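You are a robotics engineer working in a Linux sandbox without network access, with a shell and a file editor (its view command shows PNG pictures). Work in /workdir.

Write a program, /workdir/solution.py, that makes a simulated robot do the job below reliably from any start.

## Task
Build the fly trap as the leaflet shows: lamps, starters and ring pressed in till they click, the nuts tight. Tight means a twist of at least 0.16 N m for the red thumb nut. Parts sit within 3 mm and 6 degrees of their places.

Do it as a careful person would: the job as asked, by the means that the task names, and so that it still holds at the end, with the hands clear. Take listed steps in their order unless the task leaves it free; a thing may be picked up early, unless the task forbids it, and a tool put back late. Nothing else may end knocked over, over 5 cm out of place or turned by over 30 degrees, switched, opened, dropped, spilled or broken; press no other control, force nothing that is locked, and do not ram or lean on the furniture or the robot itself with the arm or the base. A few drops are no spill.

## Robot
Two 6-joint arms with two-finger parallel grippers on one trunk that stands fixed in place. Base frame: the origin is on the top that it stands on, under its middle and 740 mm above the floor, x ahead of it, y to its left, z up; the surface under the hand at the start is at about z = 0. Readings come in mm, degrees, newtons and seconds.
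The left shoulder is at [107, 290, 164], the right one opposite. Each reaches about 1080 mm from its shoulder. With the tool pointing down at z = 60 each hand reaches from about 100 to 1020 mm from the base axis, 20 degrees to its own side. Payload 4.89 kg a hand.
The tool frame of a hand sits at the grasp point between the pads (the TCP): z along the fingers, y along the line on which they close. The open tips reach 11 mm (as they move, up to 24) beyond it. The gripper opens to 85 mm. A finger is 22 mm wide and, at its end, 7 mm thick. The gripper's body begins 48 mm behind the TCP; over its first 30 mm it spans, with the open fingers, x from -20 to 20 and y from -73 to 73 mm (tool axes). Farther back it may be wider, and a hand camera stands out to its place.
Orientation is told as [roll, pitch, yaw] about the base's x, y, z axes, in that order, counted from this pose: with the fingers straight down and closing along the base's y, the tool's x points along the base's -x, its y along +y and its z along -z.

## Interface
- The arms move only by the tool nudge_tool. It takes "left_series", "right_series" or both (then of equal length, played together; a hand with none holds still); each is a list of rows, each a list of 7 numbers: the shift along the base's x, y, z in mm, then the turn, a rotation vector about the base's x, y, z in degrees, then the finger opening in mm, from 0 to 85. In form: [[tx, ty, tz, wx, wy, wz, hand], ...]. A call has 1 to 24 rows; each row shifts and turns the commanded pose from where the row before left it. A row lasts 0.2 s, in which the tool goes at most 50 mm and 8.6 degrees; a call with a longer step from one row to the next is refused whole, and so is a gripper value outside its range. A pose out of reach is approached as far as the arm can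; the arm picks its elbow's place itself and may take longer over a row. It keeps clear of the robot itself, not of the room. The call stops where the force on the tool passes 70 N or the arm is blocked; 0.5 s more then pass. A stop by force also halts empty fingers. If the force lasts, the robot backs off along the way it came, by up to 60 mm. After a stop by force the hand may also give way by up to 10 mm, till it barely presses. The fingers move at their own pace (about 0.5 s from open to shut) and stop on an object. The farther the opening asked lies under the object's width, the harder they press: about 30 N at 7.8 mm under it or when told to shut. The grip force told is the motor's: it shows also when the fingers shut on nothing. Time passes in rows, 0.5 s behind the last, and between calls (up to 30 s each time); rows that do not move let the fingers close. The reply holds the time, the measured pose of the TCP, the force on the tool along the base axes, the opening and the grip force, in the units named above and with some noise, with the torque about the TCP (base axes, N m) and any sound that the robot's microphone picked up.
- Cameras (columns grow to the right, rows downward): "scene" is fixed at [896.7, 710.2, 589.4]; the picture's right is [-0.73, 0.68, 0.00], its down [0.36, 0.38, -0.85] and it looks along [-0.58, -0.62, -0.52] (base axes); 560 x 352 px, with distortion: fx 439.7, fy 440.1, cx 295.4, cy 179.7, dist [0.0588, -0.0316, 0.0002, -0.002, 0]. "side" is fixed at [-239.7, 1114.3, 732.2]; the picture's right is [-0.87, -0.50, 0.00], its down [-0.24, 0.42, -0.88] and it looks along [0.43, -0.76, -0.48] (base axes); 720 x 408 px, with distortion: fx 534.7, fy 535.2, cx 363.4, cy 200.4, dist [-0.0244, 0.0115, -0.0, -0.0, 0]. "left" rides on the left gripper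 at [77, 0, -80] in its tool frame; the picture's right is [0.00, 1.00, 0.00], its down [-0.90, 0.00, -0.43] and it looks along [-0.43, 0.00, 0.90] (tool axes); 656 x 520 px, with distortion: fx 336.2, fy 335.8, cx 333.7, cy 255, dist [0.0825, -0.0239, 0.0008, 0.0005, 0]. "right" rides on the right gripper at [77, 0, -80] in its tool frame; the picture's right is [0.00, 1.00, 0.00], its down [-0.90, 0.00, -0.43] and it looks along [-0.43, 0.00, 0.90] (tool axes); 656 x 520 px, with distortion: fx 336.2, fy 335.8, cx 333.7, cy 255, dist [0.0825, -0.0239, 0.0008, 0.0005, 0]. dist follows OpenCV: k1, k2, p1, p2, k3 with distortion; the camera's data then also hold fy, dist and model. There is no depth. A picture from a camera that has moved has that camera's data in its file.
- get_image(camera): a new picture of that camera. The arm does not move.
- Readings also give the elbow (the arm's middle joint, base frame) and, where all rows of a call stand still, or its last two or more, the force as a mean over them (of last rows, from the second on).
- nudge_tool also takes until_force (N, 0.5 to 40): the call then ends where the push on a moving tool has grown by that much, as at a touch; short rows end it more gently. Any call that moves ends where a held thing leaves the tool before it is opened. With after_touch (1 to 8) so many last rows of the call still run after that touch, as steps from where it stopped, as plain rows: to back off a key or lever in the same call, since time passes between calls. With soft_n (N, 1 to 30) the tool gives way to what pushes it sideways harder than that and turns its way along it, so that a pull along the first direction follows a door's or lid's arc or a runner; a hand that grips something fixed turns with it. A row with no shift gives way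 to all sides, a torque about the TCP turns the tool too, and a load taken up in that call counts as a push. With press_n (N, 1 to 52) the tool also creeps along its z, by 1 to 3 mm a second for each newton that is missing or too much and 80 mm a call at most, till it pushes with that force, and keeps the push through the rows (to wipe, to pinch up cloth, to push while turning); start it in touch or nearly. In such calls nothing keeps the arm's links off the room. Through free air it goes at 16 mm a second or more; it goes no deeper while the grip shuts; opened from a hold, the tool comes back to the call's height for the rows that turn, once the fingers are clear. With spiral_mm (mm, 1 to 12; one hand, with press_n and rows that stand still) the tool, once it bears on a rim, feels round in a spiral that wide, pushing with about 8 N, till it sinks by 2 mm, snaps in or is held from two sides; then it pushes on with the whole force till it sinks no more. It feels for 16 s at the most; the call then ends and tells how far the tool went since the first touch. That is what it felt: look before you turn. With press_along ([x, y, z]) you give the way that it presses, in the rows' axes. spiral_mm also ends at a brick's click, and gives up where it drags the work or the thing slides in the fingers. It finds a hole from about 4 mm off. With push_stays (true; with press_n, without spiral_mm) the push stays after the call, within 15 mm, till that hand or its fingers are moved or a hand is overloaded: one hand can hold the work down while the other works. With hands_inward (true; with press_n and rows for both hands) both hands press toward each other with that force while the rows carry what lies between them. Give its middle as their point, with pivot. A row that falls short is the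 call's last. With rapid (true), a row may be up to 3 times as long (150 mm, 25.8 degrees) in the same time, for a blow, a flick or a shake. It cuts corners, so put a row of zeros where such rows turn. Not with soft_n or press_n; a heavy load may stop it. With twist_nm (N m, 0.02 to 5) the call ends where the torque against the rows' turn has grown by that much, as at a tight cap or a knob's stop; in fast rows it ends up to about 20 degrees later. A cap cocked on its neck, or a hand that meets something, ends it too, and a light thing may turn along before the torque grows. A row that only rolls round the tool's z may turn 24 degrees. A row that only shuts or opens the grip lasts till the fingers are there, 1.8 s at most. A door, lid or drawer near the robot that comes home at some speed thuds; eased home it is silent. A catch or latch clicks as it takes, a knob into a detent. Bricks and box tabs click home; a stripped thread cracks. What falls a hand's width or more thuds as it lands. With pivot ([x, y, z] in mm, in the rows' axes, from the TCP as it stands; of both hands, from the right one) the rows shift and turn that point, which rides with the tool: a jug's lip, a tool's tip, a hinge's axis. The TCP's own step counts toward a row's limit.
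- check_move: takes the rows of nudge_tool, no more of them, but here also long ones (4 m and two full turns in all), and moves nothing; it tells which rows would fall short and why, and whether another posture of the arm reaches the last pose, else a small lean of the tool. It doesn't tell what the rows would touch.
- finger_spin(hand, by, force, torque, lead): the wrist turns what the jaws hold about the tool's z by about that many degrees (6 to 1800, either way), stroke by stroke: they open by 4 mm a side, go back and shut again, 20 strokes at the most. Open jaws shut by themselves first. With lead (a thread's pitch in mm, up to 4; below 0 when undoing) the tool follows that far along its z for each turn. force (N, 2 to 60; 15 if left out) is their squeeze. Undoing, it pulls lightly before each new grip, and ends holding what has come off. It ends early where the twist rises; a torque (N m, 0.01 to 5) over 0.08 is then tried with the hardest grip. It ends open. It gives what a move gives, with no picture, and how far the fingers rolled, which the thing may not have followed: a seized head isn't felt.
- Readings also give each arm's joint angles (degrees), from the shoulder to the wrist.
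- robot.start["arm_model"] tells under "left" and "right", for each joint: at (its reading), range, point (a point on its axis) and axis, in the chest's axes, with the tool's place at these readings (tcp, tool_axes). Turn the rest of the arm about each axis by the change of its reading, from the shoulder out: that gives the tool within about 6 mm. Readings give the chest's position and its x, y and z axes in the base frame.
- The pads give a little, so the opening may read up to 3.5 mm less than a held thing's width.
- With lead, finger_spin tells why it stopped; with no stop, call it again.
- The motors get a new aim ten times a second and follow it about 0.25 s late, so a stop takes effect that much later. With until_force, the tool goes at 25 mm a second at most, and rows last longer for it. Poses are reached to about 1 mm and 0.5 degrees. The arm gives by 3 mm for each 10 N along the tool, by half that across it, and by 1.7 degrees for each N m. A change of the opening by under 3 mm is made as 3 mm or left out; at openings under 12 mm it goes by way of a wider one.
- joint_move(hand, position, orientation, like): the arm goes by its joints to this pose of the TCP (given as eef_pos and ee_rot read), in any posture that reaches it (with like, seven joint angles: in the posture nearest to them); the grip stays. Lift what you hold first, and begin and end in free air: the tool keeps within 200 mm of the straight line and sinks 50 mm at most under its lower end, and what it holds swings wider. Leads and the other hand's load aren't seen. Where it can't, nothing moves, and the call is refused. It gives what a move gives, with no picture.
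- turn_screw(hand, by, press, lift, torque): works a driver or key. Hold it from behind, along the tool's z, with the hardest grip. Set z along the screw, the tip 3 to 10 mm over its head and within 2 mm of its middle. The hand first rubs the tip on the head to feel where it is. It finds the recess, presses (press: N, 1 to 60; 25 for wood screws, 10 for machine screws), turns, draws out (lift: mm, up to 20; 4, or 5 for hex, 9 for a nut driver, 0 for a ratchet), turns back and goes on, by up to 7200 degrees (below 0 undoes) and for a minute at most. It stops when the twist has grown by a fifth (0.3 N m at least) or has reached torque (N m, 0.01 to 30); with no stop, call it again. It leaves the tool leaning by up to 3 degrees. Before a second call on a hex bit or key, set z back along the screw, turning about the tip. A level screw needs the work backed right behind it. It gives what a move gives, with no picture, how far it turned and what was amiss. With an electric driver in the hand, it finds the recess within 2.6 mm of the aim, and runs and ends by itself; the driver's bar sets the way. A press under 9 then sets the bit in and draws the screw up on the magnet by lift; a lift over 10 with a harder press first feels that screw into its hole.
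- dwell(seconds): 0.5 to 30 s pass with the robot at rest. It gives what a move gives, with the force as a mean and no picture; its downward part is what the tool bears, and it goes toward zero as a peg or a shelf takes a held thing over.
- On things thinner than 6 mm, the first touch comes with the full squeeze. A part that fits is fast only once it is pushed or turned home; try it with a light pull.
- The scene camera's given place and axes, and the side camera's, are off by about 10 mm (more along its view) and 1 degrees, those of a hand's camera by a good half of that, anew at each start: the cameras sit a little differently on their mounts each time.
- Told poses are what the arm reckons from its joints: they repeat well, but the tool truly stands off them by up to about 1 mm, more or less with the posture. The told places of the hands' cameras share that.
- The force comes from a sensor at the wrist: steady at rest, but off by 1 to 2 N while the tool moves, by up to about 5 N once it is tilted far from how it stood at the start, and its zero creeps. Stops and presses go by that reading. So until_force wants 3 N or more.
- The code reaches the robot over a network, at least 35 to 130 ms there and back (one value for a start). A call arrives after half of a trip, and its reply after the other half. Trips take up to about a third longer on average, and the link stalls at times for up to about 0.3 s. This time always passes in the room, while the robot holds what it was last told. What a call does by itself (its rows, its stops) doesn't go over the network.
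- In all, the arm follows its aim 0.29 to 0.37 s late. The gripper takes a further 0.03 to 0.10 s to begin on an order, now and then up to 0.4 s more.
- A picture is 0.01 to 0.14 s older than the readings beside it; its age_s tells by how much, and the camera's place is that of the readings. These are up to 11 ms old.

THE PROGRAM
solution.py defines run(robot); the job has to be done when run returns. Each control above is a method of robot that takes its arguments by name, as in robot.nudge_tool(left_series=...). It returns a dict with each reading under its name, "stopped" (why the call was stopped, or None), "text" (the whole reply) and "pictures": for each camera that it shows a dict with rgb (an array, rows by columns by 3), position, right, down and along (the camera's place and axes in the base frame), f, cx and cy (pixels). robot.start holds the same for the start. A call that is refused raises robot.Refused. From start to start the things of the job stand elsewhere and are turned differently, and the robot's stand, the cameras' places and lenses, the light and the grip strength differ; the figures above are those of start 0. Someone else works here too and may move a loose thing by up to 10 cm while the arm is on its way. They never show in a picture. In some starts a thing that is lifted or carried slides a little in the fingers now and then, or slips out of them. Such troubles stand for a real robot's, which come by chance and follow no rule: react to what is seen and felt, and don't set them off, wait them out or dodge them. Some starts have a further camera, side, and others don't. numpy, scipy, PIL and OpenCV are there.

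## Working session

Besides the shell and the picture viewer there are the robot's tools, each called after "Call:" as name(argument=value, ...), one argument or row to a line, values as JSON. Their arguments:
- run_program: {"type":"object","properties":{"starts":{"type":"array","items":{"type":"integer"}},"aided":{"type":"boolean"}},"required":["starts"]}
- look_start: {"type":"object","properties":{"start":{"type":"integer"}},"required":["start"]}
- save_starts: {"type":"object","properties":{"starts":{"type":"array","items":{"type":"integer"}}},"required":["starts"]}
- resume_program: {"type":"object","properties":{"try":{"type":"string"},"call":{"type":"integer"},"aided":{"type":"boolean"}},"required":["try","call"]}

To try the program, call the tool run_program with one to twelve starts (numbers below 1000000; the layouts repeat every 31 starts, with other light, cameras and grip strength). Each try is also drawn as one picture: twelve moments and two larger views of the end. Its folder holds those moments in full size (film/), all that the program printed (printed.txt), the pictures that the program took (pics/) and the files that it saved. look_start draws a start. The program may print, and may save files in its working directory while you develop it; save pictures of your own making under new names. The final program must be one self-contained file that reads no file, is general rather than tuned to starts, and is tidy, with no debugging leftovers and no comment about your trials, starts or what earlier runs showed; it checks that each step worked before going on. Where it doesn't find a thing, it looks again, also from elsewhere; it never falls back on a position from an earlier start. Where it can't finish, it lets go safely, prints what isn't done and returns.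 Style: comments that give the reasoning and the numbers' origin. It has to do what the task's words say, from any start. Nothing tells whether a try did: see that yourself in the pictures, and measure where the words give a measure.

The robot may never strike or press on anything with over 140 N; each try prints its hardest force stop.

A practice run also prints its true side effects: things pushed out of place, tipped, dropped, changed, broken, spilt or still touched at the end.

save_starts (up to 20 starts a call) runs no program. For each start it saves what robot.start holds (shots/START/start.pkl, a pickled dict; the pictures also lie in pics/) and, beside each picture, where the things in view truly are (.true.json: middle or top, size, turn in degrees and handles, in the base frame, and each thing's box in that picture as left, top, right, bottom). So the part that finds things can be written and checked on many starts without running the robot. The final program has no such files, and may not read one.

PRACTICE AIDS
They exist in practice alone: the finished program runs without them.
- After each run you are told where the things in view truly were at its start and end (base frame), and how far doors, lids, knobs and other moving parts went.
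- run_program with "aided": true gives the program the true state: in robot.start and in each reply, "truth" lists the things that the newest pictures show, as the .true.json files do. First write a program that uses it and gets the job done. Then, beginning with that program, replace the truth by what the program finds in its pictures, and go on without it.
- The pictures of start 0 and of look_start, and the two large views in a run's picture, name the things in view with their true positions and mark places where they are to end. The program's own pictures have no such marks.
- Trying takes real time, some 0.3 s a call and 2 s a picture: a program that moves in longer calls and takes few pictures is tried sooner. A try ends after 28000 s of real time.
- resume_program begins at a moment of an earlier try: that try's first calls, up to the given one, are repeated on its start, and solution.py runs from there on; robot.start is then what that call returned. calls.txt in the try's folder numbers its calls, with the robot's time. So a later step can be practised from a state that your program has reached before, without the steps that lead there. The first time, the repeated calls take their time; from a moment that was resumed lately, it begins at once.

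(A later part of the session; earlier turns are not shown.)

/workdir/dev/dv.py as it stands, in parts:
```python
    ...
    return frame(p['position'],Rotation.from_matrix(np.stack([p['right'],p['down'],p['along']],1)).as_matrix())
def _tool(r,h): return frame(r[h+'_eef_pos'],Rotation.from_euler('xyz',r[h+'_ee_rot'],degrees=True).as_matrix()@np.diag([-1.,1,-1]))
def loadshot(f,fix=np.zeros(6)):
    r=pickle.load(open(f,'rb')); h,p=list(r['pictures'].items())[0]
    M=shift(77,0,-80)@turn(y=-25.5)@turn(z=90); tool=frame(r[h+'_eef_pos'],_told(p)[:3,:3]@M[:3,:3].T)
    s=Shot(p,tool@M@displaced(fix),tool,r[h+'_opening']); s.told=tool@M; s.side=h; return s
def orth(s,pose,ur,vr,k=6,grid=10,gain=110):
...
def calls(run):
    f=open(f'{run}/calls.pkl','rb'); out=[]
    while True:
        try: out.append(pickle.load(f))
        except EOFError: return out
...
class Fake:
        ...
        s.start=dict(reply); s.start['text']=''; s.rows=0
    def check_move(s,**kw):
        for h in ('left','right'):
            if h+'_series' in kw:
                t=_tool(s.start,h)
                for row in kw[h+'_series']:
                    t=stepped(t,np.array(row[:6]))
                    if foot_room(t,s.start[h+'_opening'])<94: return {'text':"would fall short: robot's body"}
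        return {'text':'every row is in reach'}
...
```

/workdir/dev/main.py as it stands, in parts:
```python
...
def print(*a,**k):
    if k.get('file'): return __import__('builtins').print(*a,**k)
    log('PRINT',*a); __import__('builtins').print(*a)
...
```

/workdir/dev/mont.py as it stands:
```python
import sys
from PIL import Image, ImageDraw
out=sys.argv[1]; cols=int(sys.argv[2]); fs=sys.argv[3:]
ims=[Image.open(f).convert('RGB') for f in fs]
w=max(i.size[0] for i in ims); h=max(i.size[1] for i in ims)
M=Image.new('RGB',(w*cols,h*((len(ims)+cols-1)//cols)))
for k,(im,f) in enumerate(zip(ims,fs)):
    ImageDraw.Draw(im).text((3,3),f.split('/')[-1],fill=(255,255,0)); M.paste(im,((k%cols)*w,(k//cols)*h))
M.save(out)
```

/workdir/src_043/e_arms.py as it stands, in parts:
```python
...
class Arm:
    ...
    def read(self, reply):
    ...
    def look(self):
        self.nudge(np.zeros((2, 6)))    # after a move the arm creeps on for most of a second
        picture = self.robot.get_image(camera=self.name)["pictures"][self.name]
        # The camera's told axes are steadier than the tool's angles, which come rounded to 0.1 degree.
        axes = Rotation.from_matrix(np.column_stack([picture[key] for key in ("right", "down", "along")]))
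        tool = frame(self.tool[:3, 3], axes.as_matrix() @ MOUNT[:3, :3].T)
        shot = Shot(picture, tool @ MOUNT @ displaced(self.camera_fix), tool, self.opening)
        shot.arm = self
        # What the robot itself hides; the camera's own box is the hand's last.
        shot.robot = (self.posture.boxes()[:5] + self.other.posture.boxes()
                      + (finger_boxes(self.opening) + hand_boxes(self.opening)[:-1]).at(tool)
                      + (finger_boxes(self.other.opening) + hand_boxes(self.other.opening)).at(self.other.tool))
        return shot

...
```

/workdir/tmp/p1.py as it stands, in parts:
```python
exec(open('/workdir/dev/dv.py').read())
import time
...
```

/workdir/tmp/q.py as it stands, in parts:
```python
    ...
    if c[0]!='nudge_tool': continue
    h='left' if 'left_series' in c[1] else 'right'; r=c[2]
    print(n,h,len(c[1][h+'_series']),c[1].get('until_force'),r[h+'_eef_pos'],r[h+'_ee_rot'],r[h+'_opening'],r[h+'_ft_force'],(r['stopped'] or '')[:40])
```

Call:
run_program(
  starts=[16,17,18,19,20,70,71,72,73,74,75,76],
)

```text
start 16: the program ran to its end; ended at 2310 s after 1004 calls; force stops 0; side effects: none; picture: runs/043_start16/film.png
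truly, at the start (base frame, mm): wide grille middle [445.0, 304.0, 59.0], turned -94.0 degrees; narrow grille middle [377.0, 370.0, 59.0], turned -94.0 degrees; wide grille middle [481.0, 302.0, 59.0], turned -94.0 degrees; narrow grille middle [369.0, 248.0, 59.0], turned -94.0 degrees; yellow trap card middle [409.0, 307.0, 59.0], turned -94.0 degrees; grooved post middle [286.0, 437.0, 72.0], turned -90.0 degrees; grooved post middle [286.0, 401.0, 72.0], turned -90.0 degrees; grooved post middle [286.0, 365.0, 72.0], turned -90.0 degrees; grooved post middle [286.0, 329.0, 72.0], turned -90.0 degrees; fly trap roof middle [393.0, -209.0, 12.0], turned -90.0 degrees; orange catch tray middle [153.0, -267.0, 10.0], turned -108.0 degrees; blue lamp middle [186.0, 77.0, 8.0], turned 164.0 degrees; lamp starter middle [105.0, 85.0, 11.0], turned 34.0 degrees; blue lamp middle [229.0, 537.0, 8.0], turned -98.0 degrees; lamp starter middle [100.0, 276.0, 11.0], turned -54.0 degrees; red thumb nut middle [263.0, -371.0, 8.0], turned -41.0 degrees
truly, at the end (base frame, mm): wide grille middle [375.0, 51.0, 98.0], turned -91.0 degrees; narrow grille middle [323.0, 144.0, 98.0], turned -1.0 degrees; wide grille middle [270.0, 52.0, 98.0], turned -91.0 degrees; narrow grille middle [321.0, -42.0, 98.0], turned 179.0 degrees; yellow trap card middle [350.0, 50.0, 86.0], turned -91.0 degrees; grooved post middle [268.0, -41.0, 97.0], turned 178.0 degrees; grooved post middle [270.0, 145.0, 97.0], turned 179.0 degrees; grooved post middle [374.0, -43.0, 97.0], turned 180.0 degrees; grooved post middle [377.0, 144.0, 97.0], turned -90.0 degrees; fly trap roof middle [323.0, 51.0, 164.0], turned -91.0 degrees; orange catch tray middle [279.0, 51.0, 16.0], turned -91.0 degrees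; blue lamp middle [314.0, 25.0, 86.0], turned 89.0 degrees; lamp starter middle [315.0, 118.0, 55.0], turned -166.0 degrees; blue lamp middle [315.0, 79.0, 86.0], turned -91.0 degrees; lamp starter middle [314.0, -14.0, 55.0], turned 165.0 degrees; red thumb nut middle [270.0, 145.0, 165.0], turned -14.0 degrees
lamp: the fingers were stopped on their way to the lamp
lamp: the lamp is not where it was
lamp: the lamp had to be moved first
starter: the starter had to be moved first
nut: the nut can't be got out from where it lies
The fly trap is built.

start 17: the program ran to its end; ended at 2220 s after 976 calls; force stops 0; side effects: none; picture: runs/043_start17/film.png
truly, at the start (base frame, mm): wide grille middle [493.0, 358.0, 59.0], turned -80.0 degrees; narrow grille middle [412.0, 406.0, 59.0], turned -80.0 degrees; wide grille middle [529.0, 365.0, 59.0], turned -80.0 degrees; narrow grille middle [433.0, 286.0, 59.0], turned -80.0 degrees; yellow trap card middle [458.0, 352.0, 59.0], turned -80.0 degrees; grooved post middle [339.0, 430.0, 72.0], turned -92.0 degrees; grooved post middle [338.0, 394.0, 72.0], turned -92.0 degrees; grooved post middle [337.0, 358.0, 72.0], turned -92.0 degrees; grooved post middle [336.0, 322.0, 72.0], turned -92.0 degrees; fly trap roof middle [465.0, -225.0, 12.0], turned -90.0 degrees; orange catch tray middle [200.0, 11.0, 10.0], turned -179.0 degrees; blue lamp middle [233.0, 493.0, 8.0], turned 62.0 degrees; lamp starter middle [251.0, 132.0, 11.0], turned 19.0 degrees; blue lamp middle [98.0, 123.0, 8.0], turned 66.0 degrees; lamp starter middle [552.0, 95.0, 11.0], turned -18.0 degrees; red thumb nut middle [298.0, -388.0, 8.0], turned -116.0 degrees
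truly, at the end (base frame, mm): wide grille middle [426.0, 51.0, 98.0], turned 90.0 degrees; narrow grille middle [372.0, 144.0, 98.0], turned 0.0 degrees; wide grille middle [320.0, 51.0, 98.0], turned -90.0 degrees; narrow grille middle [372.0, -42.0, 98.0], turned 0.0 degrees; yellow trap card middle [398.0, 51.0, 86.0], turned -90.0 degrees; grooved post middle [320.0, -42.0, 97.0], turned 88.0 degrees; grooved post middle [319.0, 144.0, 97.0], turned 180.0 degrees; grooved post middle [426.0, -42.0, 97.0], turned 0.0 degrees; grooved post middle [425.0, 145.0, 97.0], turned -90.0 degrees; fly trap roof middle [373.0, 51.0, 164.0], turned -90.0 degrees; orange catch tray middle [329.0, 52.0, 16.0], turned -90.0 degrees; blue lamp middle [364.0, 24.0, 86.0], turned 90.0 degrees; lamp starter middle [364.0, -15.0, 55.0], turned -172.0 degrees; blue lamp middle [364.0, 78.0, 86.0], turned 90.0 degrees; lamp starter middle [364.0, 117.0, 55.0], turned -1.0 degrees; red thumb nut middle [425.0, -42.0, 165.0], turned -96.0 degrees
lamp: the lamp had to be moved first
lamp: the lamp had to be moved first
lamp: the lamp had to be moved first
lamp: the lamp had to be moved first
lamp: the lamp had to be moved first
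lamp: the lamp had to be moved first
lamp: the lamp had to be moved first
lamp: the lamp had to be moved first
ring: the ring had to be moved first
The fly trap is built.

start 18: the program ran to its end; ended at 2156 s after 924 calls; force stops 0; side effects: none; picture: runs/043_start18/film.png
truly, at the start (base frame, mm): wide grille middle [431.0, 262.0, 59.0], turned -88.0 degrees; narrow grille middle [357.0, 320.0, 59.0], turned -88.0 degrees; wide grille middle [467.0, 264.0, 59.0], turned -88.0 degrees; narrow grille middle [362.0, 198.0, 59.0], turned -88.0 degrees; yellow trap card middle [395.0, 261.0, 59.0], turned -88.0 degrees; grooved post middle [285.0, 390.0, 72.0], turned -90.0 degrees; grooved post middle [285.0, 354.0, 72.0], turned -90.0 degrees; grooved post middle [285.0, 318.0, 72.0], turned -90.0 degrees; grooved post middle [285.0, 282.0, 72.0], turned -90.0 degrees; fly trap roof middle [391.0, -280.0, 12.0], turned -94.0 degrees; orange catch tray middle [222.0, -237.0, 10.0], turned -93.0 degrees; blue lamp middle [165.0, 57.0, 8.0], turned 152.0 degrees; lamp starter middle [164.0, -76.0, 11.0], turned -9.0 degrees; blue lamp middle [614.0, 15.0, 8.0], turned 27.0 degrees; lamp starter middle [179.0, 207.0, 11.0], turned 62.0 degrees; red thumb nut middle [356.0, -461.0, 8.0], turned -79.0 degrees
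truly, at the end (base frame, mm): wide grille middle [376.0, -1.0, 98.0], turned -90.0 degrees; narrow grille middle [324.0, 91.0, 98.0], turned 180.0 degrees; wide grille middle [271.0, -2.0, 98.0], turned -90.0 degrees; narrow grille middle [323.0, -94.0, 98.0], turned -180.0 degrees; yellow trap card middle [351.0, -1.0, 86.0], turned -90.0 degrees; grooved post middle [270.0, -94.0, 97.0], turned 90.0 degrees; grooved post middle [270.0, 92.0, 97.0], turned -91.0 degrees; grooved post middle [376.0, -94.0, 97.0], turned -180.0 degrees; grooved post middle [376.0, 92.0, 97.0], turned -89.0 degrees; fly trap roof middle [323.0, -1.0, 164.0], turned -90.0 degrees; orange catch tray middle [281.0, 0.0, 16.0], turned -90.0 degrees; blue lamp middle [315.0, 26.0, 86.0], turned -90.0 degrees; lamp starter middle [315.0, 65.0, 55.0], turned -178.0 degrees; blue lamp middle [315.0, -28.0, 86.0], turned -90.0 degrees; lamp starter middle [315.0, -67.0, 55.0], turned 179.0 degrees; red thumb nut middle [270.0, 92.0, 165.0], turned 40.0 degrees
lamp: the fingers did not close on the lamp
lamp: the lamp is not where it was
The fly trap is built.

start 19: the program ran to its end; ended at 2243 s after 957 calls; force stops 0; side effects: none; picture: runs/043_start19/film.png
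truly, at the start (base frame, mm): wide grille middle [498.0, 414.0, 59.0], turned -103.0 degrees; narrow grille middle [442.0, 490.0, 59.0], turned -103.0 degrees; wide grille middle [534.0, 406.0, 59.0], turned -103.0 degrees; narrow grille middle [415.0, 371.0, 59.0], turned -103.0 degrees; yellow trap card middle [463.0, 422.0, 59.0], turned -103.0 degrees; grooved post middle [334.0, 464.0, 72.0], turned -88.0 degrees; grooved post middle [335.0, 428.0, 72.0], turned -88.0 degrees; grooved post middle [337.0, 392.0, 72.0], turned -88.0 degrees; grooved post middle [338.0, 357.0, 72.0], turned -88.0 degrees; fly trap roof middle [369.0, -140.0, 12.0], turned -90.0 degrees; orange catch tray middle [153.0, -30.0, 10.0], turned -29.0 degrees; blue lamp middle [214.0, 290.0, 8.0], turned 15.0 degrees; lamp starter middle [208.0, 155.0, 11.0], turned -32.0 degrees; blue lamp middle [123.0, 153.0, 8.0], turned 27.0 degrees; lamp starter middle [227.0, 349.0, 11.0], turned 59.0 degrees; red thumb nut middle [319.0, -388.0, 8.0], turned -77.0 degrees
truly, at the end (base frame, mm): wide grille middle [426.0, 100.0, 98.0], turned 90.0 degrees; narrow grille middle [374.0, 192.0, 98.0], turned 180.0 degrees; wide grille middle [321.0, 99.0, 98.0], turned 90.0 degrees; narrow grille middle [374.0, 7.0, 98.0], turned -180.0 degrees; yellow trap card middle [401.0, 100.0, 86.0], turned 90.0 degrees; grooved post middle [320.0, 7.0, 97.0], turned 180.0 degrees; grooved post middle [321.0, 193.0, 97.0], turned 179.0 degrees; grooved post middle [426.0, 6.0, 97.0], turned 179.0 degrees; grooved post middle [427.0, 193.0, 97.0], turned -1.0 degrees; fly trap roof middle [374.0, 100.0, 164.0], turned -90.0 degrees; orange catch tray middle [331.0, 101.0, 16.0], turned -90.0 degrees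; blue lamp middle [366.0, 127.0, 86.0], turned 90.0 degrees; lamp starter middle [365.0, 34.0, 55.0], turned -14.0 degrees; blue lamp middle [365.0, 73.0, 86.0], turned 90.0 degrees; lamp starter middle [366.0, 166.0, 55.0], turned -10.0 degrees; red thumb nut middle [321.0, 193.0, 165.0], turned -52.0 degrees
tray: the fingers did not close on the tray
tray: the tray is not where it was
tray: the tray had to be moved first
The fly trap is built.

start 20: the program ran to its end; ended at 2291 s after 962 calls; force stops 0; side effects: none; picture: runs/043_start20/film.png
truly, at the start (base frame, mm): wide grille middle [430.0, 183.0, 59.0], turned -90.0 degrees; narrow grille middle [358.0, 245.0, 59.0], turned -90.0 degrees; wide grille middle [466.0, 183.0, 59.0], turned -90.0 degrees; narrow grille middle [357.0, 123.0, 59.0], turned -90.0 degrees; yellow trap card middle [394.0, 184.0, 59.0], turned -90.0 degrees; grooved post middle [300.0, 325.0, 72.0], turned -93.0 degrees; grooved post middle [298.0, 289.0, 72.0], turned -93.0 degrees; grooved post middle [296.0, 253.0, 72.0], turned -93.0 degrees; grooved post middle [294.0, 217.0, 72.0], turned -93.0 degrees; fly trap roof middle [399.0, -427.0, 12.0], turned -86.0 degrees; orange catch tray middle [180.0, -274.0, 10.0], turned -172.0 degrees; blue lamp middle [515.0, -35.0, 8.0], turned 18.0 degrees; lamp starter middle [555.0, 79.0, 11.0], turned -11.0 degrees; blue lamp middle [581.0, 236.0, 8.0], turned 98.0 degrees; lamp starter middle [146.0, 194.0, 11.0], turned -75.0 degrees; red thumb nut middle [127.0, -59.0, 8.0], turned -49.0 degrees
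truly, at the end (base frame, mm): wide grille middle [377.0, -100.0, 98.0], turned -90.0 degrees; narrow grille middle [325.0, -6.0, 98.0], turned 180.0 degrees; wide grille middle [272.0, -100.0, 98.0], turned -90.0 degrees; narrow grille middle [324.0, -193.0, 98.0], turned 179.0 degrees; yellow trap card middle [351.0, -101.0, 86.0], turned -90.0 degrees; grooved post middle [271.0, -193.0, 97.0], turned 179.0 degrees; grooved post middle [272.0, -7.0, 97.0], turned -90.0 degrees; grooved post middle [377.0, -194.0, 97.0], turned 179.0 degrees; grooved post middle [378.0, -8.0, 97.0], turned 178.0 degrees; fly trap roof middle [324.0, -100.0, 164.0], turned -90.0 degrees; orange catch tray middle [282.0, -99.0, 16.0], turned -90.0 degrees; blue lamp middle [316.0, -73.0, 86.0], turned 90.0 degrees; lamp starter middle [315.0, -166.0, 55.0], turned 178.0 degrees; blue lamp middle [315.0, -127.0, 86.0], turned -90.0 degrees; lamp starter middle [316.0, -34.0, 55.0], turned -179.0 degrees; red thumb nut middle [270.0, -193.0, 165.0], turned -73.0 degrees
roof: the roof slipped out of the fingers
nut: the nut slipped out of the fingers
nut: the fingers did not close on the nut
nut: the nut is not where it was
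The fly trap is built.

start 70: the program ran to its end; ended at 2089 s after 932 calls; force stops 0; side effects: none; picture: runs/043_start70/film.png
truly, at the start (base frame, mm): wide grille middle [544.0, 329.0, 59.0], turned -83.0 degrees; narrow grille middle [466.0, 381.0, 59.0], turned -83.0 degrees; wide grille middle [580.0, 334.0, 59.0], turned -83.0 degrees; narrow grille middle [480.0, 260.0, 59.0], turned -83.0 degrees; yellow trap card middle [508.0, 325.0, 59.0], turned -83.0 degrees; grooved post middle [346.0, 456.0, 72.0], turned -87.0 degrees; grooved post middle [348.0, 420.0, 72.0], turned -87.0 degrees; grooved post middle [349.0, 384.0, 72.0], turned -87.0 degrees; grooved post middle [351.0, 348.0, 72.0], turned -87.0 degrees; fly trap roof middle [399.0, -225.0, 12.0], turned -82.0 degrees; orange catch tray middle [160.0, -74.0, 10.0], turned -174.0 degrees; blue lamp middle [359.0, 184.0, 8.0], turned -98.0 degrees; lamp starter middle [124.0, 143.0, 11.0], turned 32.0 degrees; blue lamp middle [209.0, 65.0, 8.0], turned 149.0 degrees; lamp starter middle [280.0, 259.0, 11.0], turned -145.0 degrees; red thumb nut middle [247.0, -237.0, 8.0], turned 86.0 degrees
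truly, at the end (base frame, mm): wide grille middle [426.0, 50.0, 98.0], turned -90.0 degrees; narrow grille middle [373.0, 143.0, 98.0], turned 0.0 degrees; wide grille middle [320.0, 50.0, 98.0], turned -90.0 degrees; narrow grille middle [372.0, -42.0, 98.0], turned 0.0 degrees; yellow trap card middle [400.0, 50.0, 86.0], turned -90.0 degrees; grooved post middle [319.0, -42.0, 97.0], turned 90.0 degrees; grooved post middle [319.0, 143.0, 97.0], turned -178.0 degrees; grooved post middle [425.0, -43.0, 97.0], turned 0.0 degrees; grooved post middle [426.0, 143.0, 97.0], turned 0.0 degrees; fly trap roof middle [373.0, 50.0, 164.0], turned -90.0 degrees; orange catch tray middle [330.0, 51.0, 16.0], turned -90.0 degrees; blue lamp middle [364.0, 23.0, 86.0], turned 90.0 degrees; lamp starter middle [364.0, -16.0, 55.0], turned 179.0 degrees; blue lamp middle [364.0, 77.0, 86.0], turned 90.0 degrees; lamp starter middle [364.0, 116.0, 55.0], turned 179.0 degrees; red thumb nut middle [425.0, 143.0, 165.0], turned 120.0 degrees
lamp: the lamp had to be moved first
lamp: the lamp had to be moved first
roof: the roof slipped out of the fingers
The fly trap is built.

start 71: the program ran to its end; ended at 2256 s after 948 calls; force stops 0; side effects: none; picture: runs/043_start71/film.png
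truly, at the start (base frame, mm): wide grille middle [490.0, 176.0, 59.0], turned -90.0 degrees; narrow grille middle [418.0, 237.0, 59.0], turned -90.0 degrees; wide grille middle [526.0, 176.0, 59.0], turned -90.0 degrees; narrow grille middle [418.0, 115.0, 59.0], turned -90.0 degrees; yellow trap card middle [454.0, 176.0, 59.0], turned -90.0 degrees; grooved post middle [362.0, 311.0, 72.0], turned -95.0 degrees; grooved post middle [358.0, 276.0, 72.0], turned -95.0 degrees; grooved post middle [355.0, 240.0, 72.0], turned -95.0 degrees; grooved post middle [352.0, 204.0, 72.0], turned -95.0 degrees; fly trap roof middle [465.0, -375.0, 12.0], turned -90.0 degrees; orange catch tray middle [240.0, -356.0, 10.0], turned -87.0 degrees; blue lamp middle [267.0, -64.0, 8.0], turned 159.0 degrees; lamp starter middle [126.0, 132.0, 11.0], turned -48.0 degrees; blue lamp middle [268.0, 57.0, 8.0], turned -19.0 degrees; lamp starter middle [503.0, -26.0, 11.0], turned 2.0 degrees; red thumb nut middle [296.0, -266.0, 8.0], turned 52.0 degrees
truly, at the end (base frame, mm): wide grille middle [427.0, -102.0, 98.0], turned -90.0 degrees; narrow grille middle [372.0, -8.0, 98.0], turned 180.0 degrees; wide grille middle [320.0, -102.0, 98.0], turned -90.0 degrees; narrow grille middle [373.0, -194.0, 98.0], turned 180.0 degrees; yellow trap card middle [401.0, -101.0, 86.0], turned -90.0 degrees; grooved post middle [320.0, -194.0, 97.0], turned 180.0 degrees; grooved post middle [320.0, -8.0, 97.0], turned -180.0 degrees; grooved post middle [426.0, -194.0, 97.0], turned -180.0 degrees; grooved post middle [426.0, -8.0, 97.0], turned -180.0 degrees; fly trap roof middle [373.0, -101.0, 164.0], turned -90.0 degrees; orange catch tray middle [331.0, -100.0, 16.0], turned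 -90.0 degrees; blue lamp middle [365.0, -73.0, 86.0], turned 90.0 degrees; lamp starter middle [365.0, -34.0, 55.0], turned 179.0 degrees; blue lamp middle [365.0, -127.0, 86.0], turned 90.0 degrees; lamp starter middle [365.0, -166.0, 55.0], turned 166.0 degrees; red thumb nut middle [320.0, -193.0, 165.0], turned -116.0 degrees
tray: the tray had to be moved first
starter: the starter had to be moved first
The fly trap is built.

start 72: the program ran to its end; ended at 2176 s after 950 calls; force stops 0; side effects: none; picture: runs/043_start72/film.png
truly, at the start (base frame, mm): wide grille middle [465.0, 223.0, 59.0], turned -91.0 degrees; narrow grille middle [394.0, 286.0, 59.0], turned -91.0 degrees; wide grille middle [501.0, 222.0, 59.0], turned -91.0 degrees; narrow grille middle [392.0, 164.0, 59.0], turned -91.0 degrees; yellow trap card middle [429.0, 224.0, 59.0], turned -91.0 degrees; grooved post middle [335.0, 340.0, 72.0], turned -90.0 degrees; grooved post middle [335.0, 304.0, 72.0], turned -90.0 degrees; grooved post middle [335.0, 268.0, 72.0], turned -90.0 degrees; grooved post middle [335.0, 232.0, 72.0], turned -90.0 degrees; fly trap roof middle [452.0, -377.0, 12.0], turned -86.0 degrees; orange catch tray middle [100.0, -129.0, 10.0], turned -136.0 degrees; blue lamp middle [180.0, 62.0, 8.0], turned 6.0 degrees; lamp starter middle [231.0, -20.0, 11.0], turned 91.0 degrees; blue lamp middle [632.0, 142.0, 8.0], turned -161.0 degrees; lamp starter middle [564.0, 165.0, 11.0], turned -69.0 degrees; red thumb nut middle [219.0, -69.0, 8.0], turned -68.0 degrees
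truly, at the end (base frame, mm): wide grille middle [425.0, -50.0, 98.0], turned -90.0 degrees; narrow grille middle [372.0, 44.0, 98.0], turned -179.0 degrees; wide grille middle [320.0, -51.0, 98.0], turned -90.0 degrees; narrow grille middle [373.0, -143.0, 98.0], turned -180.0 degrees; yellow trap card middle [398.0, -50.0, 86.0], turned -90.0 degrees; grooved post middle [320.0, -143.0, 97.0], turned 90.0 degrees; grooved post middle [319.0, 43.0, 97.0], turned -90.0 degrees; grooved post middle [426.0, -143.0, 97.0], turned -180.0 degrees; grooved post middle [425.0, 44.0, 97.0], turned -180.0 degrees; fly trap roof middle [373.0, -49.0, 164.0], turned 90.0 degrees; orange catch tray middle [331.0, -49.0, 16.0], turned -90.0 degrees; blue lamp middle [365.0, -22.0, 86.0], turned 90.0 degrees; lamp starter middle [365.0, 17.0, 55.0], turned 34.0 degrees; blue lamp middle [365.0, -76.0, 86.0], turned -90.0 degrees; lamp starter middle [365.0, -115.0, 55.0], turned 167.0 degrees; red thumb nut middle [320.0, 43.0, 165.0], turned -59.0 degrees
tray: the tray had to be moved first
starter: the starter had to be moved first
post: the post slipped out of the fingers
The fly trap is built.

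start 73: the program ran to its end; ended at 2342 s after 1023 calls; force stops 0; side effects: none; picture: runs/043_start73/film.png
truly, at the start (base frame, mm): wide grille middle [496.0, 221.0, 59.0], turned -105.0 degrees; narrow grille middle [443.0, 299.0, 59.0], turned -105.0 degrees; wide grille middle [531.0, 212.0, 59.0], turned -105.0 degrees; narrow grille middle [410.0, 182.0, 59.0], turned -105.0 degrees; yellow trap card middle [461.0, 231.0, 59.0], turned -105.0 degrees; grooved post middle [329.0, 329.0, 72.0], turned -89.0 degrees; grooved post middle [330.0, 293.0, 72.0], turned -89.0 degrees; grooved post middle [330.0, 257.0, 72.0], turned -89.0 degrees; grooved post middle [331.0, 221.0, 72.0], turned -89.0 degrees; fly trap roof middle [434.0, -295.0, 12.0], turned -91.0 degrees; orange catch tray middle [416.0, -548.0, 10.0], turned 70.0 degrees; blue lamp middle [397.0, 411.0, 8.0], turned -82.0 degrees; lamp starter middle [58.0, 165.0, 11.0], turned -144.0 degrees; blue lamp middle [197.0, 12.0, 8.0], turned 175.0 degrees; lamp starter middle [156.0, 371.0, 11.0], turned 80.0 degrees; red thumb nut middle [190.0, -530.0, 8.0], turned -31.0 degrees
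truly, at the end (base frame, mm): wide grille middle [427.0, -51.0, 98.0], turned 89.0 degrees; narrow grille middle [377.0, 43.0, 98.0], turned -1.0 degrees; wide grille middle [322.0, -49.0, 98.0], turned -91.0 degrees; narrow grille middle [373.0, -142.0, 98.0], turned 179.0 degrees; yellow trap card middle [402.0, -50.0, 86.0], turned -91.0 degrees; grooved post middle [320.0, -142.0, 97.0], turned 179.0 degrees; grooved post middle [323.0, 45.0, 97.0], turned -93.0 degrees; grooved post middle [426.0, -143.0, 97.0], turned 179.0 degrees; grooved post middle [429.0, 43.0, 97.0], turned 179.0 degrees; fly trap roof middle [375.0, -49.0, 164.0], turned 89.0 degrees; orange catch tray middle [330.0, -47.0, 16.0], turned -91.0 degrees; blue lamp middle [366.0, -76.0, 86.0], turned -91.0 degrees; lamp starter middle [367.0, 17.0, 55.0], turned 178.0 degrees; blue lamp middle [366.0, -22.0, 86.0], turned 89.0 degrees; lamp starter middle [365.0, -115.0, 55.0], turned -16.0 degrees; red thumb nut middle [320.0, -141.0, 165.0], turned 20.0 degrees
tray: the tray lies the other way up
tray: the fingers did not close on the tray
tray: the tray is not where it was
tray: the tray lies the other way up
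lamp: the lamp does not go in
starter: the starter had to be moved first
The fly trap is built.

start 74: the program ran to its end; ended at 2132 s after 934 calls; force stops 0; side effects: none; picture: runs/043_start74/film.png
truly, at the start (base frame, mm): wide grille middle [477.0, 267.0, 59.0], turned -92.0 degrees; narrow grille middle [407.0, 330.0, 59.0], turned -92.0 degrees; wide grille middle [513.0, 266.0, 59.0], turned -92.0 degrees; narrow grille middle [404.0, 208.0, 59.0], turned -92.0 degrees; yellow trap card middle [441.0, 268.0, 59.0], turned -92.0 degrees; grooved post middle [335.0, 381.0, 72.0], turned -94.0 degrees; grooved post middle [333.0, 345.0, 72.0], turned -94.0 degrees; grooved post middle [330.0, 309.0, 72.0], turned -94.0 degrees; grooved post middle [327.0, 274.0, 72.0], turned -94.0 degrees; fly trap roof middle [395.0, -277.0, 12.0], turned -74.0 degrees; orange catch tray middle [173.0, -57.0, 10.0], turned -63.0 degrees; blue lamp middle [325.0, 475.0, 8.0], turned 145.0 degrees; lamp starter middle [167.0, 267.0, 11.0], turned -36.0 degrees; blue lamp middle [118.0, 191.0, 8.0], turned -83.0 degrees; lamp starter middle [493.0, 491.0, 11.0], turned 67.0 degrees; red thumb nut middle [247.0, -285.0, 8.0], turned 70.0 degrees
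truly, at the end (base frame, mm): wide grille middle [426.0, 2.0, 98.0], turned -91.0 degrees; narrow grille middle [374.0, 96.0, 98.0], turned -1.0 degrees; wide grille middle [320.0, 4.0, 98.0], turned -91.0 degrees; narrow grille middle [372.0, -89.0, 98.0], turned 179.0 degrees; yellow trap card middle [401.0, 2.0, 86.0], turned -91.0 degrees; grooved post middle [318.0, -88.0, 97.0], turned 89.0 degrees; grooved post middle [322.0, 97.0, 97.0], turned -1.0 degrees; grooved post middle [424.0, -90.0, 97.0], turned 178.0 degrees; grooved post middle [427.0, 95.0, 97.0], turned 179.0 degrees; fly trap roof middle [373.0, 3.0, 164.0], turned -91.0 degrees; orange catch tray middle [329.0, 3.0, 16.0], turned -91.0 degrees; blue lamp middle [365.0, 30.0, 86.0], turned 89.0 degrees; lamp starter middle [366.0, 69.0, 55.0], turned 177.0 degrees; blue lamp middle [364.0, -24.0, 86.0], turned 89.0 degrees; lamp starter middle [364.0, -63.0, 55.0], turned 178.0 degrees; red thumb nut middle [427.0, 95.0, 165.0], turned 101.0 degrees
post: the post does not go in
The fly trap is built.

start 75: the program ran to its end; ended at 2352 s after 974 calls; force stops 0; side effects: none; picture: runs/043_start75/film.png
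truly, at the start (base frame, mm): wide grille middle [423.0, 259.0, 59.0], turned -85.0 degrees; narrow grille middle [346.0, 314.0, 59.0], turned -85.0 degrees; wide grille middle [459.0, 262.0, 59.0], turned -85.0 degrees; narrow grille middle [356.0, 192.0, 59.0], turned -85.0 degrees; yellow trap card middle [387.0, 256.0, 59.0], turned -85.0 degrees; grooved post middle [272.0, 394.0, 72.0], turned -90.0 degrees; grooved post middle [272.0, 358.0, 72.0], turned -90.0 degrees; grooved post middle [272.0, 322.0, 72.0], turned -90.0 degrees; grooved post middle [272.0, 286.0, 72.0], turned -90.0 degrees; fly trap roof middle [411.0, -261.0, 12.0], turned -89.0 degrees; orange catch tray middle [52.0, -292.0, 10.0], turned 82.0 degrees; blue lamp middle [171.0, 94.0, 8.0], turned 137.0 degrees; lamp starter middle [519.0, 243.0, 11.0], turned -33.0 degrees; blue lamp middle [169.0, -23.0, 8.0], turned -97.0 degrees; lamp starter middle [18.0, 175.0, 11.0], turned -93.0 degrees; red thumb nut middle [219.0, -98.0, 8.0], turned 13.0 degrees
truly, at the end (base frame, mm): wide grille middle [376.0, 2.0, 98.0], turned -90.0 degrees; narrow grille middle [322.0, 94.0, 98.0], turned -180.0 degrees; wide grille middle [271.0, 2.0, 98.0], turned -90.0 degrees; narrow grille middle [324.0, -92.0, 98.0], turned -180.0 degrees; yellow trap card middle [351.0, 1.0, 86.0], turned -90.0 degrees; grooved post middle [270.0, -92.0, 97.0], turned 89.0 degrees; grooved post middle [270.0, 94.0, 97.0], turned -89.0 degrees; grooved post middle [376.0, -92.0, 97.0], turned 179.0 degrees; grooved post middle [376.0, 94.0, 97.0], turned -90.0 degrees; fly trap roof middle [324.0, 1.0, 164.0], turned -90.0 degrees; orange catch tray middle [281.0, 1.0, 16.0], turned -90.0 degrees; blue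 lamp middle [315.0, 28.0, 86.0], turned 90.0 degrees; lamp starter middle [315.0, -65.0, 55.0], turned 7.0 degrees; blue lamp middle [315.0, -26.0, 86.0], turned -90.0 degrees; lamp starter middle [315.0, 67.0, 55.0], turned 178.0 degrees; red thumb nut middle [376.0, 94.0, 165.0], turned -71.0 degrees
tray: the tray had to be moved first
starter: the starter had to be moved first
The fly trap is built.

start 76: the program ran to its end; ended at 1956 s after 872 calls; force stops 0; side effects: none; picture: runs/043_start76/film.png
truly, at the start (base frame, mm): wide grille middle [537.0, 325.0, 59.0], turned -71.0 degrees; narrow grille middle [449.0, 359.0, 59.0], turned -71.0 degrees; wide grille middle [571.0, 337.0, 59.0], turned -71.0 degrees; narrow grille middle [489.0, 244.0, 59.0], turned -71.0 degrees; yellow trap card middle [503.0, 313.0, 59.0], turned -71.0 degrees; grooved post middle [362.0, 458.0, 72.0], turned -92.0 degrees; grooved post middle [360.0, 422.0, 72.0], turned -92.0 degrees; grooved post middle [359.0, 386.0, 72.0], turned -92.0 degrees; grooved post middle [357.0, 350.0, 72.0], turned -92.0 degrees; fly trap roof middle [465.0, -225.0, 12.0], turned -90.0 degrees; orange catch tray middle [257.0, -243.0, 10.0], turned 91.0 degrees; blue lamp middle [505.0, 45.0, 8.0], turned -150.0 degrees; lamp starter middle [608.0, 72.0, 11.0], turned -73.0 degrees; blue lamp middle [263.0, 277.0, 8.0], turned 166.0 degrees; lamp starter middle [177.0, 22.0, 11.0], turned 121.0 degrees; red thumb nut middle [146.0, -191.0, 8.0], turned -117.0 degrees
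truly, at the end (base frame, mm): wide grille middle [426.0, 51.0, 98.0], turned -89.0 degrees; narrow grille middle [373.0, 143.0, 98.0], turned 1.0 degrees; wide grille middle [321.0, 50.0, 98.0], turned -90.0 degrees; narrow grille middle [374.0, -42.0, 98.0], turned 0.0 degrees; yellow trap card middle [401.0, 51.0, 86.0], turned -89.0 degrees; grooved post middle [321.0, -43.0, 97.0], turned 91.0 degrees; grooved post middle [319.0, 143.0, 97.0], turned -179.0 degrees; grooved post middle [427.0, -42.0, 97.0], turned -180.0 degrees; grooved post middle [425.0, 143.0, 97.0], turned 0.0 degrees; fly trap roof middle [373.0, 50.0, 164.0], turned -89.0 degrees; orange catch tray middle [329.0, 49.0, 16.0], turned -89.0 degrees; blue lamp middle [365.0, 23.0, 86.0], turned 91.0 degrees; lamp starter middle [365.0, -16.0, 55.0], turned 180.0 degrees; blue lamp middle [365.0, 77.0, 86.0], turned 91.0 degrees; lamp starter middle [364.0, 116.0, 55.0], turned 161.0 degrees; red thumb nut middle [319.0, 143.0, 165.0], turned -81.0 degrees
The fly trap is built.
```

```bash
cd /workdir; grep -H "leant" runs/043_*/log.txt | cut -c1-160; echo; grep -h "finger_spin" runs/043_start16/log.txt runs/043_start75/log.txt | cut -c1-230 | sed 's/np.float64//g' | head -40; echo; grep -v "fit_\|STATE\|stop on\|heard\|twist" runs/043_start17/log.txt | sed -n 1,95p | cut -c1-170
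```

```text
[816 1380s c102]   > left finger_spin ['fingers rolled: 1040.0', 'strokes: 7', 1040.0, (0.0), (189.5)]
[817 1440s c102]   > left finger_spin ['fingers rolled: 900.0', 'strokes: 6', 900.0, (0.0), (186.6)]
[818 1473s c102]   > left finger_spin ['fingers rolled: 232.0', 'strokes: 4', 'stopped: the twist at the wrist rose to the torque asked for', 232.0, (0.0), (186.5)]
[819 1485s c102]   > left finger_spin ['fingers rolled: 0.0', 'strokes: 2', 'stopped: the twist at the wrist rose to the torque asked for', 0.0, (-0.01), (186.6)]
[820 1497s c102]   > left finger_spin ['fingers rolled: 0.0', 'strokes: 2', 'stopped: the twist at the wrist rose to the torque asked for', 0.0, (-0.01), (186.8)]
[860 1648s c389]   > left finger_spin ['fingers rolled: 1060.0', 'strokes: 7', 1060.0, (0.0), (189.7)]
[861 1708s c389]   > left finger_spin ['fingers rolled: 900.0', 'strokes: 6', 900.0, (-0.01), (186.4)]
[862 1740s c389]   > left finger_spin ['fingers rolled: 201.0', 'strokes: 4', 'stopped: the twist at the wrist rose to the torque asked for', 201.0, (0.0), (186.4)]
[863 1752s c389]   > left finger_spin ['fingers rolled: 0.0', 'strokes: 2', 'stopped: the twist at the wrist rose to the torque asked for', 0.0, (0.0), (186.5)]
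[864 1765s c389]   > left finger_spin ['fingers rolled: 8.0', 'strokes: 2', 'stopped: the twist at the wrist rose to the torque asked for', 8.0, (-0.01), (186.6)]
[897 1868s c391]   > left finger_spin ['fingers rolled: 1050.0', 'strokes: 7', 1050.0, (-0.01), (190.8)]
[898 1928s c391]   > left finger_spin ['fingers rolled: 900.0', 'strokes: 6', 900.0, (-0.01), (187.6)]
[899 1961s c392]   > left finger_spin ['fingers rolled: 201.0', 'strokes: 4', 'stopped: the twist at the wrist rose to the torque asked for', 201.0, (0.0), (186.5)]
[900 1972s c392]   > left finger_spin ['fingers rolled: 0.0', 'strokes: 2', 'stopped: the twist at the wrist rose to the torque asked for', 0.0, (0.0), (186.6)]
[901 1985s c392]   > left finger_spin ['fingers rolled: 8.0', 'strokes: 2', 'stopped: the twist at the wrist rose to the torque asked for', 8.0, (-0.01), (186.7)]
[942 2104s c395]   > left finger_spin ['fingers rolled: 1040.0', 'strokes: 7', 1040.0, (-0.01), (190.8)]
[943 2165s c395]   > left finger_spin ['fingers rolled: 900.0', 'strokes: 6', 900.0, (0.0), (187.6)]
[944 2198s c395]   > left finger_spin ['fingers rolled: 227.0', 'strokes: 4', 'stopped: the twist at the wrist rose to the torque asked for', 227.0, (0.0), (186.7)]
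[945 2209s c395]   > left finger_spin ['fingers rolled: 0.0', 'strokes: 2', 'stopped: the twist at the wrist rose to the torque asked for', 0.0, (0.0), (186.8)]
[946 2222s c395]   > left finger_spin ['fingers rolled: 8.0', 'strokes: 2', 'stopped: the twist at the wrist rose to the torque asked for', 8.0, (-0.01), (186.8)]
[771 1385s c172]   > left finger_spin ['fingers rolled: 1050.0', 'strokes: 7', 1050.0, (0.03), (190.9)]
[772 1446s c172]   > left finger_spin ['fingers rolled: 900.0', 'strokes: 6', 900.0, (0.01), (188.8)]
[773 1480s c172]   > left finger_spin ['fingers rolled: 201.0', 'strokes: 4', 'stopped: the twist at the wrist rose to the torque asked for', 201.0, (0.03), (187.9)]
[774 1491s c172]   > left finger_spin ['fingers rolled: 0.0', 'strokes: 2', 'stopped: the twist at the wrist rose to the torque asked for', 0.0, (0.01), (188.1)]
[775 1503s c172]   > left finger_spin ['fingers rolled: 0.0', 'strokes: 2', 'stopped: the twist at the wrist rose to the torque asked for', 0.0, (0.02), (188.2)]
[816 1629s c177]   > left finger_spin ['fingers rolled: 1040.0', 'strokes: 7', 1040.0, (0.03), (191.4)]
[817 1691s c177]   > left finger_spin ['fingers rolled: 900.0', 'strokes: 6', 900.0, (0.0), (189.1)]
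[818 1734s c177]   > left finger_spin ['fingers rolled: 226.0', 'strokes: 5', 'stopped: the twist at the wrist rose to the torque asked for', 226.0, (0.02), (188.9)]
[819 1745s c177]   > left finger_spin ['fingers rolled: 0.0', 'strokes: 2', 'stopped: the twist at the wrist rose to the torque asked for', 0.0, (0.03), (189.0)]
[820 1758s c177]   > left finger_spin ['fingers rolled: 0.0', 'strokes: 2', 'stopped: the twist at the wrist rose to the torque asked for', 0.0, (0.01), (189.2)]
[860 1879s c179]   > left finger_spin ['fingers rolled: 1060.0', 'strokes: 7', 1060.0, (0.0), (191.5)]
[861 1952s c180]   > left finger_spin ['fingers rolled: 901.0', 'strokes: 8', 901.0, (0.02), (189.4)]
[862 1991s c180]   > left finger_spin ['fingers rolled: 164.0', 'strokes: 4', 'stopped: the twist at the wrist rose to the torque asked for', 164.0, (0.02), (189.0)]
[863 2002s c180]   > left finger_spin ['fingers rolled: 0.0', 'strokes: 2', 'stopped: the twist at the wrist rose to the torque asked for', 0.0, (0.03), (189.3)]
[864 2016s c180]   > left finger_spin ['fingers rolled: 16.0', 'strokes: 2', 'stopped: the twist at the wrist rose to the torque asked for', 16.0, (0.03), (188.9)]
[915 2153s c184]   > right finger_spin ['fingers rolled: 1050.0', 'strokes: 7', 1050.0, (-0.01), (191.2)]
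[916 2213s c184]   > right finger_spin ['fingers rolled: 890.0', 'strokes: 6', 890.0, (0.0), (187.6)]
[917 2247s c184]   > right finger_spin ['fingers rolled: 227.0', 'strokes: 4', 'stopped: the twist at the wrist rose to the torque asked for', 227.0, (-0.01), (186.2)]
[918 2259s c184]   > right finger_spin ['fingers rolled: 0.0', 'strokes: 2', 'stopped: the twist at the wrist rose to the torque asked for', 0.0, (0.0), (186.1)]
[919 2271s c184]   > right finger_spin ['fingers rolled: 0.0', 'strokes: 2', 'stopped: the twist at the wrist rose to the torque asked for', 0.0, (-0.01), (186.1)]

[70 71s c16] wall -594.0 base [375.2   49.7    1.29] -0.07351651339014727
[70 71s c16]    roof [ 466. -226.   12.]
[70 71s c16]    easel [ 646. -223.  130.]
[70 71s c16]    panel board [475. 355.  11.]
[70 71s c16]    post board [335. 320.   9.]
[70 71s c16]    tray [199.  11.  10.]
[70 71s c16]    lamp [233. 493.   8.]
[70 71s c16]    lamp [ 98. 123.   8.]
[70 71s c16]    starter [553.  95.  10.]
[70 71s c16]    starter [251. 132.  10.]
[70 71s c16]    nut [ 313. -128.    8.]
[70 71s c16]    nut [ 297. -389.    7.]
[70 71s c16]    nut [ 281. -226.    8.]
[70 71s c16]    nut [ 238. -298.    7.]
[70 71s c16]    block [255. 395.  10.]
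[70 71s c16]    ring [180. 474.   7.]
[70 71s c16] SEAT 0 tray build_in real 119
[79 94s c16]   picked right 13.9 cost 0.0 F [-0.3  0.8 -1.1]
[84 104s c16]   hover right watched True [-119.43   -0.59   45.32   -0.1     0.1    -0.13]
[103 138s c26]   seat out 1.1
[103 138s c26] SEAT 0 tray put_back real 220
[103 138s c26] SEAT 1 lamp build_in real 220
[114 152s c27]   picked right 27.3 cost 1.0 F [-0.3  0.9 -0.3]
[129 178s c28]   handed to left 11.5
[135 193s c29]   hover left watched True [-8.06 26.19 82.75 -0.27 -0.07  0.05]
[154 216s c32]   seat out 1.2
[154 216s c32] SEAT 2 lamp build_in real 352
[162 243s c38]   pushed lamp [291.89 551.49   8.28]
[167 248s c38]   found lamp [233.06 493.48   8.28] [-1.   -0.   -0.05]
[167 248s c38] build_in:2442 / take:2404
[167 248s c38] PRINT lamp: the lamp had to be moved first
[174 271s c45]   pushed lamp [292.09 551.79   8.28]
[179 275s c46]   found lamp [232.9  493.33   8.29] [-1.   -0.   -0.05]
[179 275s c46] build_in:2442 / take:2404
[179 275s c46] PRINT lamp: the lamp had to be moved first
[186 298s c53]   pushed lamp [291.49 551.69   8.29]
[193 309s c53]   found lamp [232.86 493.62   8.29] [-1.   -0.   -0.05]
[193 309s c53] build_in:2442 / take:2404
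[193 309s c53] PRINT lamp: the lamp had to be moved first
[200 334s c60]   pushed lamp [291.19 551.59   8.29]
[205 339s c60]   found lamp [233.01 493.13   8.28] [-1.   -0.   -0.05]
[205 339s c60] build_in:2442 / take:2404
[205 339s c60] PRINT lamp: the lamp had to be moved first
[212 362s c67]   pushed lamp [290.89 551.99   8.28]
[217 366s c67]   found lamp [232.87 493.15   8.28] [-1.   -0.   -0.05]
[217 366s c67] build_in:2442 / take:2404
[217 366s c67] PRINT lamp: the lamp had to be moved first
[224 389s c75]   pushed lamp [291.09 550.99   8.28]
[229 396s c75]   found lamp [232.78 493.54   8.29] [-1.   -0.   -0.05]
[229 396s c75] build_in:2442 / take:2404
[229 396s c75] PRINT lamp: the lamp had to be moved first
[236 420s c81]   pushed lamp [290.79 551.89   8.29]
[241 424s c81]   found lamp [232.95 492.9    8.28] [-1.   -0.   -0.05]
[241 424s c81] build_in:2442 / take:2404
[241 424s c81] PRINT lamp: the lamp had to be moved first
[248 442s c86]   pushed lamp [274.81 469.31   8.28]
[253 447s c86]   found lamp [267.17 468.38   8.28] [-1.    0.   -0.05]
[253 447s c86] build_in:2442 / take:2404
[253 447s c86] PRINT lamp: the lamp had to be moved first
[264 466s c87]   picked right 36.0 cost 1.0 F [ 0.6  0.6 -1.3]
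[281 497s c94]   handed to left 12.1
[286 507s c94]   hover left watched True [ -7.98 -26.8   83.37  -0.35   0.22   0.21]
[306 533s c97]   seat out 1.3
[306 533s c97] SEAT 3 starter build_in real 830
[321 560s c99]   picked left 21.1 cost 0.0 F [-0.5  0.3 -0.9]
[337 582s c100]   handed to right 21.1
[345 600s c100]   hover right watched True [-8.26 64.94 82.65 -0.15 -0.12  0.25]
[363 621s c101]   seat out -0.0
[363 621s c101] SEAT 4 starter build_in real 958
[380 651s c102]   picked right 21.1 cost 0.0 F [ 0.6  1.2 -0.7]
[394 671s c103]   handed to left 21.1
[403 692s c104]   hover left watched True [ -7.13 -65.63  82.72   0.02  -0.11  -0.45]
[421 713s c105]   seat out -0.0
[421 713s c105] SEAT 5 card build_in real 1081
[431 730s c106]   picked left 2.8 cost 0.0 F [-0.4  0.1 -0.5]
[436 747s c107]   hover left watched True [27.64 -0.41 83.11 -0.16 -0.06  0.31]
[454 768s c110]   seat out -0.3
[454 768s c110] SEAT 6 post build_in real 1153
[465 787s c111]   picked right 20.1 cost 0.0 F [ 0.3  0.4 -1.2]
[470 796s c111]   hover right watched True [ 53.5   92.92 208.47  -0.15  -0.04  -0.08]
[490 825s c114]   seat out 0.2
[490 825s c114] SEAT 7 post build_in real 1231
[499 839s c114]   picked left 20.1 cost 0.0 F [-0.7  0.3 -1.1]
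[506 852s c114]   hover left watched True [ 53.28 -92.91 208.83   0.14  -0.2   89.74]
[526 879s c117]   seat out 0.6
[526 879s c117] SEAT 8 post build_in real 1318
[534 893s c117]   picked left 20.1 cost 0.0 F [-0.4  0.4 -0.8]
[538 899s c117]   hover left watched True [-52.53  92.86 208.27   0.12  -0.14 -89.99]
[558 928s c121]   seat out 0.6
[558 928s c121] SEAT 9 post build_in real 1398
[566 941s c121]   picked left 20.1 cost 0.0 F [-0.8  0.2 -0.6]
[573 957s c121]   hover left watched True [ -52.2   -92.55  208.96   -0.05   -0.05 -179.86]
[593 985s c124]   seat out 0.0
[593 985s c124] SEAT 10 wide grille build_in real 1492
[603 1006s c124]   picked left 3.7 cost 0.0 F [-0.8  0.2 -0.2]
```

```bash
cd /workdir && cat > tmp/c1.py <<'E'
exec(open('/workdir/dev/dv.py').read())
C=calls('runs/'+sys.argv[1]); a,b=int(sys.argv[2]),int(sys.argv[3])
for n in range(a,b+1):
    name,kw,r=C[n]
    if name=='check_move': print(n,'check',r['text'][:80].replace('\n',' ')); continue
    if name=='get_image': print(n,'image',kw); continue
    h='left' if 'left_series' in kw or kw.get('hand')=='left' else 'right'
    print(n,h,len(kw.get(h+'_series',[])),{k:v for k,v in kw.items() if 'series' not in k},np.array(r[h+'_eef_pos']),np.array(r[h+'_ee_rot']),'F',np.array(r[h+'_ft_force']),r[h+'_opening'],(r['stopped'] or '')[:60])
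E
python tmp/c1.py 043_start17 155 167; python tmp/c1.py 043_start17 242 249; python dev/mont.py tmp/m.png 2 runs/043_start17/c0167_*.png runs/043_start17/c0253_*.png
```

```text
155 left 1 {} [366.4  79.3 171.6] [  0.   -0.7 -90. ] F [-0.3  0.  -0.7] 0.0 
156 check every row is in reach
157 left 15 {} [303.3 335.2 240.2] [ -8.7  14.7 -13.1] F [ 0.3 -0.6 -0.4] 0.0 
158 left 14 {} [259.6 517.8  96.2] [ 0.1 25.  45. ] F [ 0.1 -0.2 -0.9] 0.0 
159 left 4 {} [247.2 506.2  59.3] [ 0.  24.9 45. ] F [-0.6 -0.1 -0.5] 0.0 
160 left 19 {'until_force': 4} [243.  501.5  39.6] [ 0.  24.9 45. ] F [-0.1 -0.3 -0.2] 0.0 stopped in row 17 (left hand): the force on the tool changed
161 left 21 {'press_n': 5, 'press_along': [0, 0, -1]} [299.1 558.7  26.2] [ 0.  25.  44.9] F [-2.  -2.5  3.8] 0.0 
162 left 6 {} [313.3 572.8  80.1] [ 0.1 24.9 45. ] F [-0.1 -0.2 -1.5] 0.0 
163 left 1 {} [313.2 572.7  79.9] [ 0.1 24.9 45. ] F [ 0.  -0.2 -1.5] 85.2 
164 check every row is in reach
165 left 7 {} [296.3 534.7 342.3] [-0.6 15.2 89.9] F [-0.9  0.5 -0.9] 85.2 
166 left 2 {} [296.3 534.9 342.1] [-0.5 15.4 89.9] F [-0.6  0.2 -1. ] 85.2 
167 image {'camera': 'left'}
242 left 1 {} [295.8 534.8 341.7] [-0.6 15.4 90.2] F [-0.9  0.2 -0.9] 0.0 
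243 check every row is in reach
244 left 8 {} [194.7 566.5  72.9] [-0.1 38.2 60.1] F [-0.4 -0.7 -1.2] 0.0 
245 left 4 {} [182.7 545.3  42.1] [ 0.  38.  60.1] F [-0.5 -0.3 -1.3] 0.0 
246 left 6 {'until_force': 6} [176.7 534.4  26.4] [ 0.  38.  60.1] F [-0.4 -0.4 -0.8] 0.0 
247 left 12 {'until_force': 8} [218.4 510.7  26.5] [ 0.  38.  60.1] F [-0.5 -0.5 -1.3] 0.0 
248 left 7 {} [232.8 545.1  74.3] [ 0.  38.  60.1] F [-0.3 -0.4 -1.5] 0.0 
249 left 1 {} [232.8 545.   74.1] [ 0.  38.  60.1] F [-0.5 -0.5 -1.6] 85.2 
```

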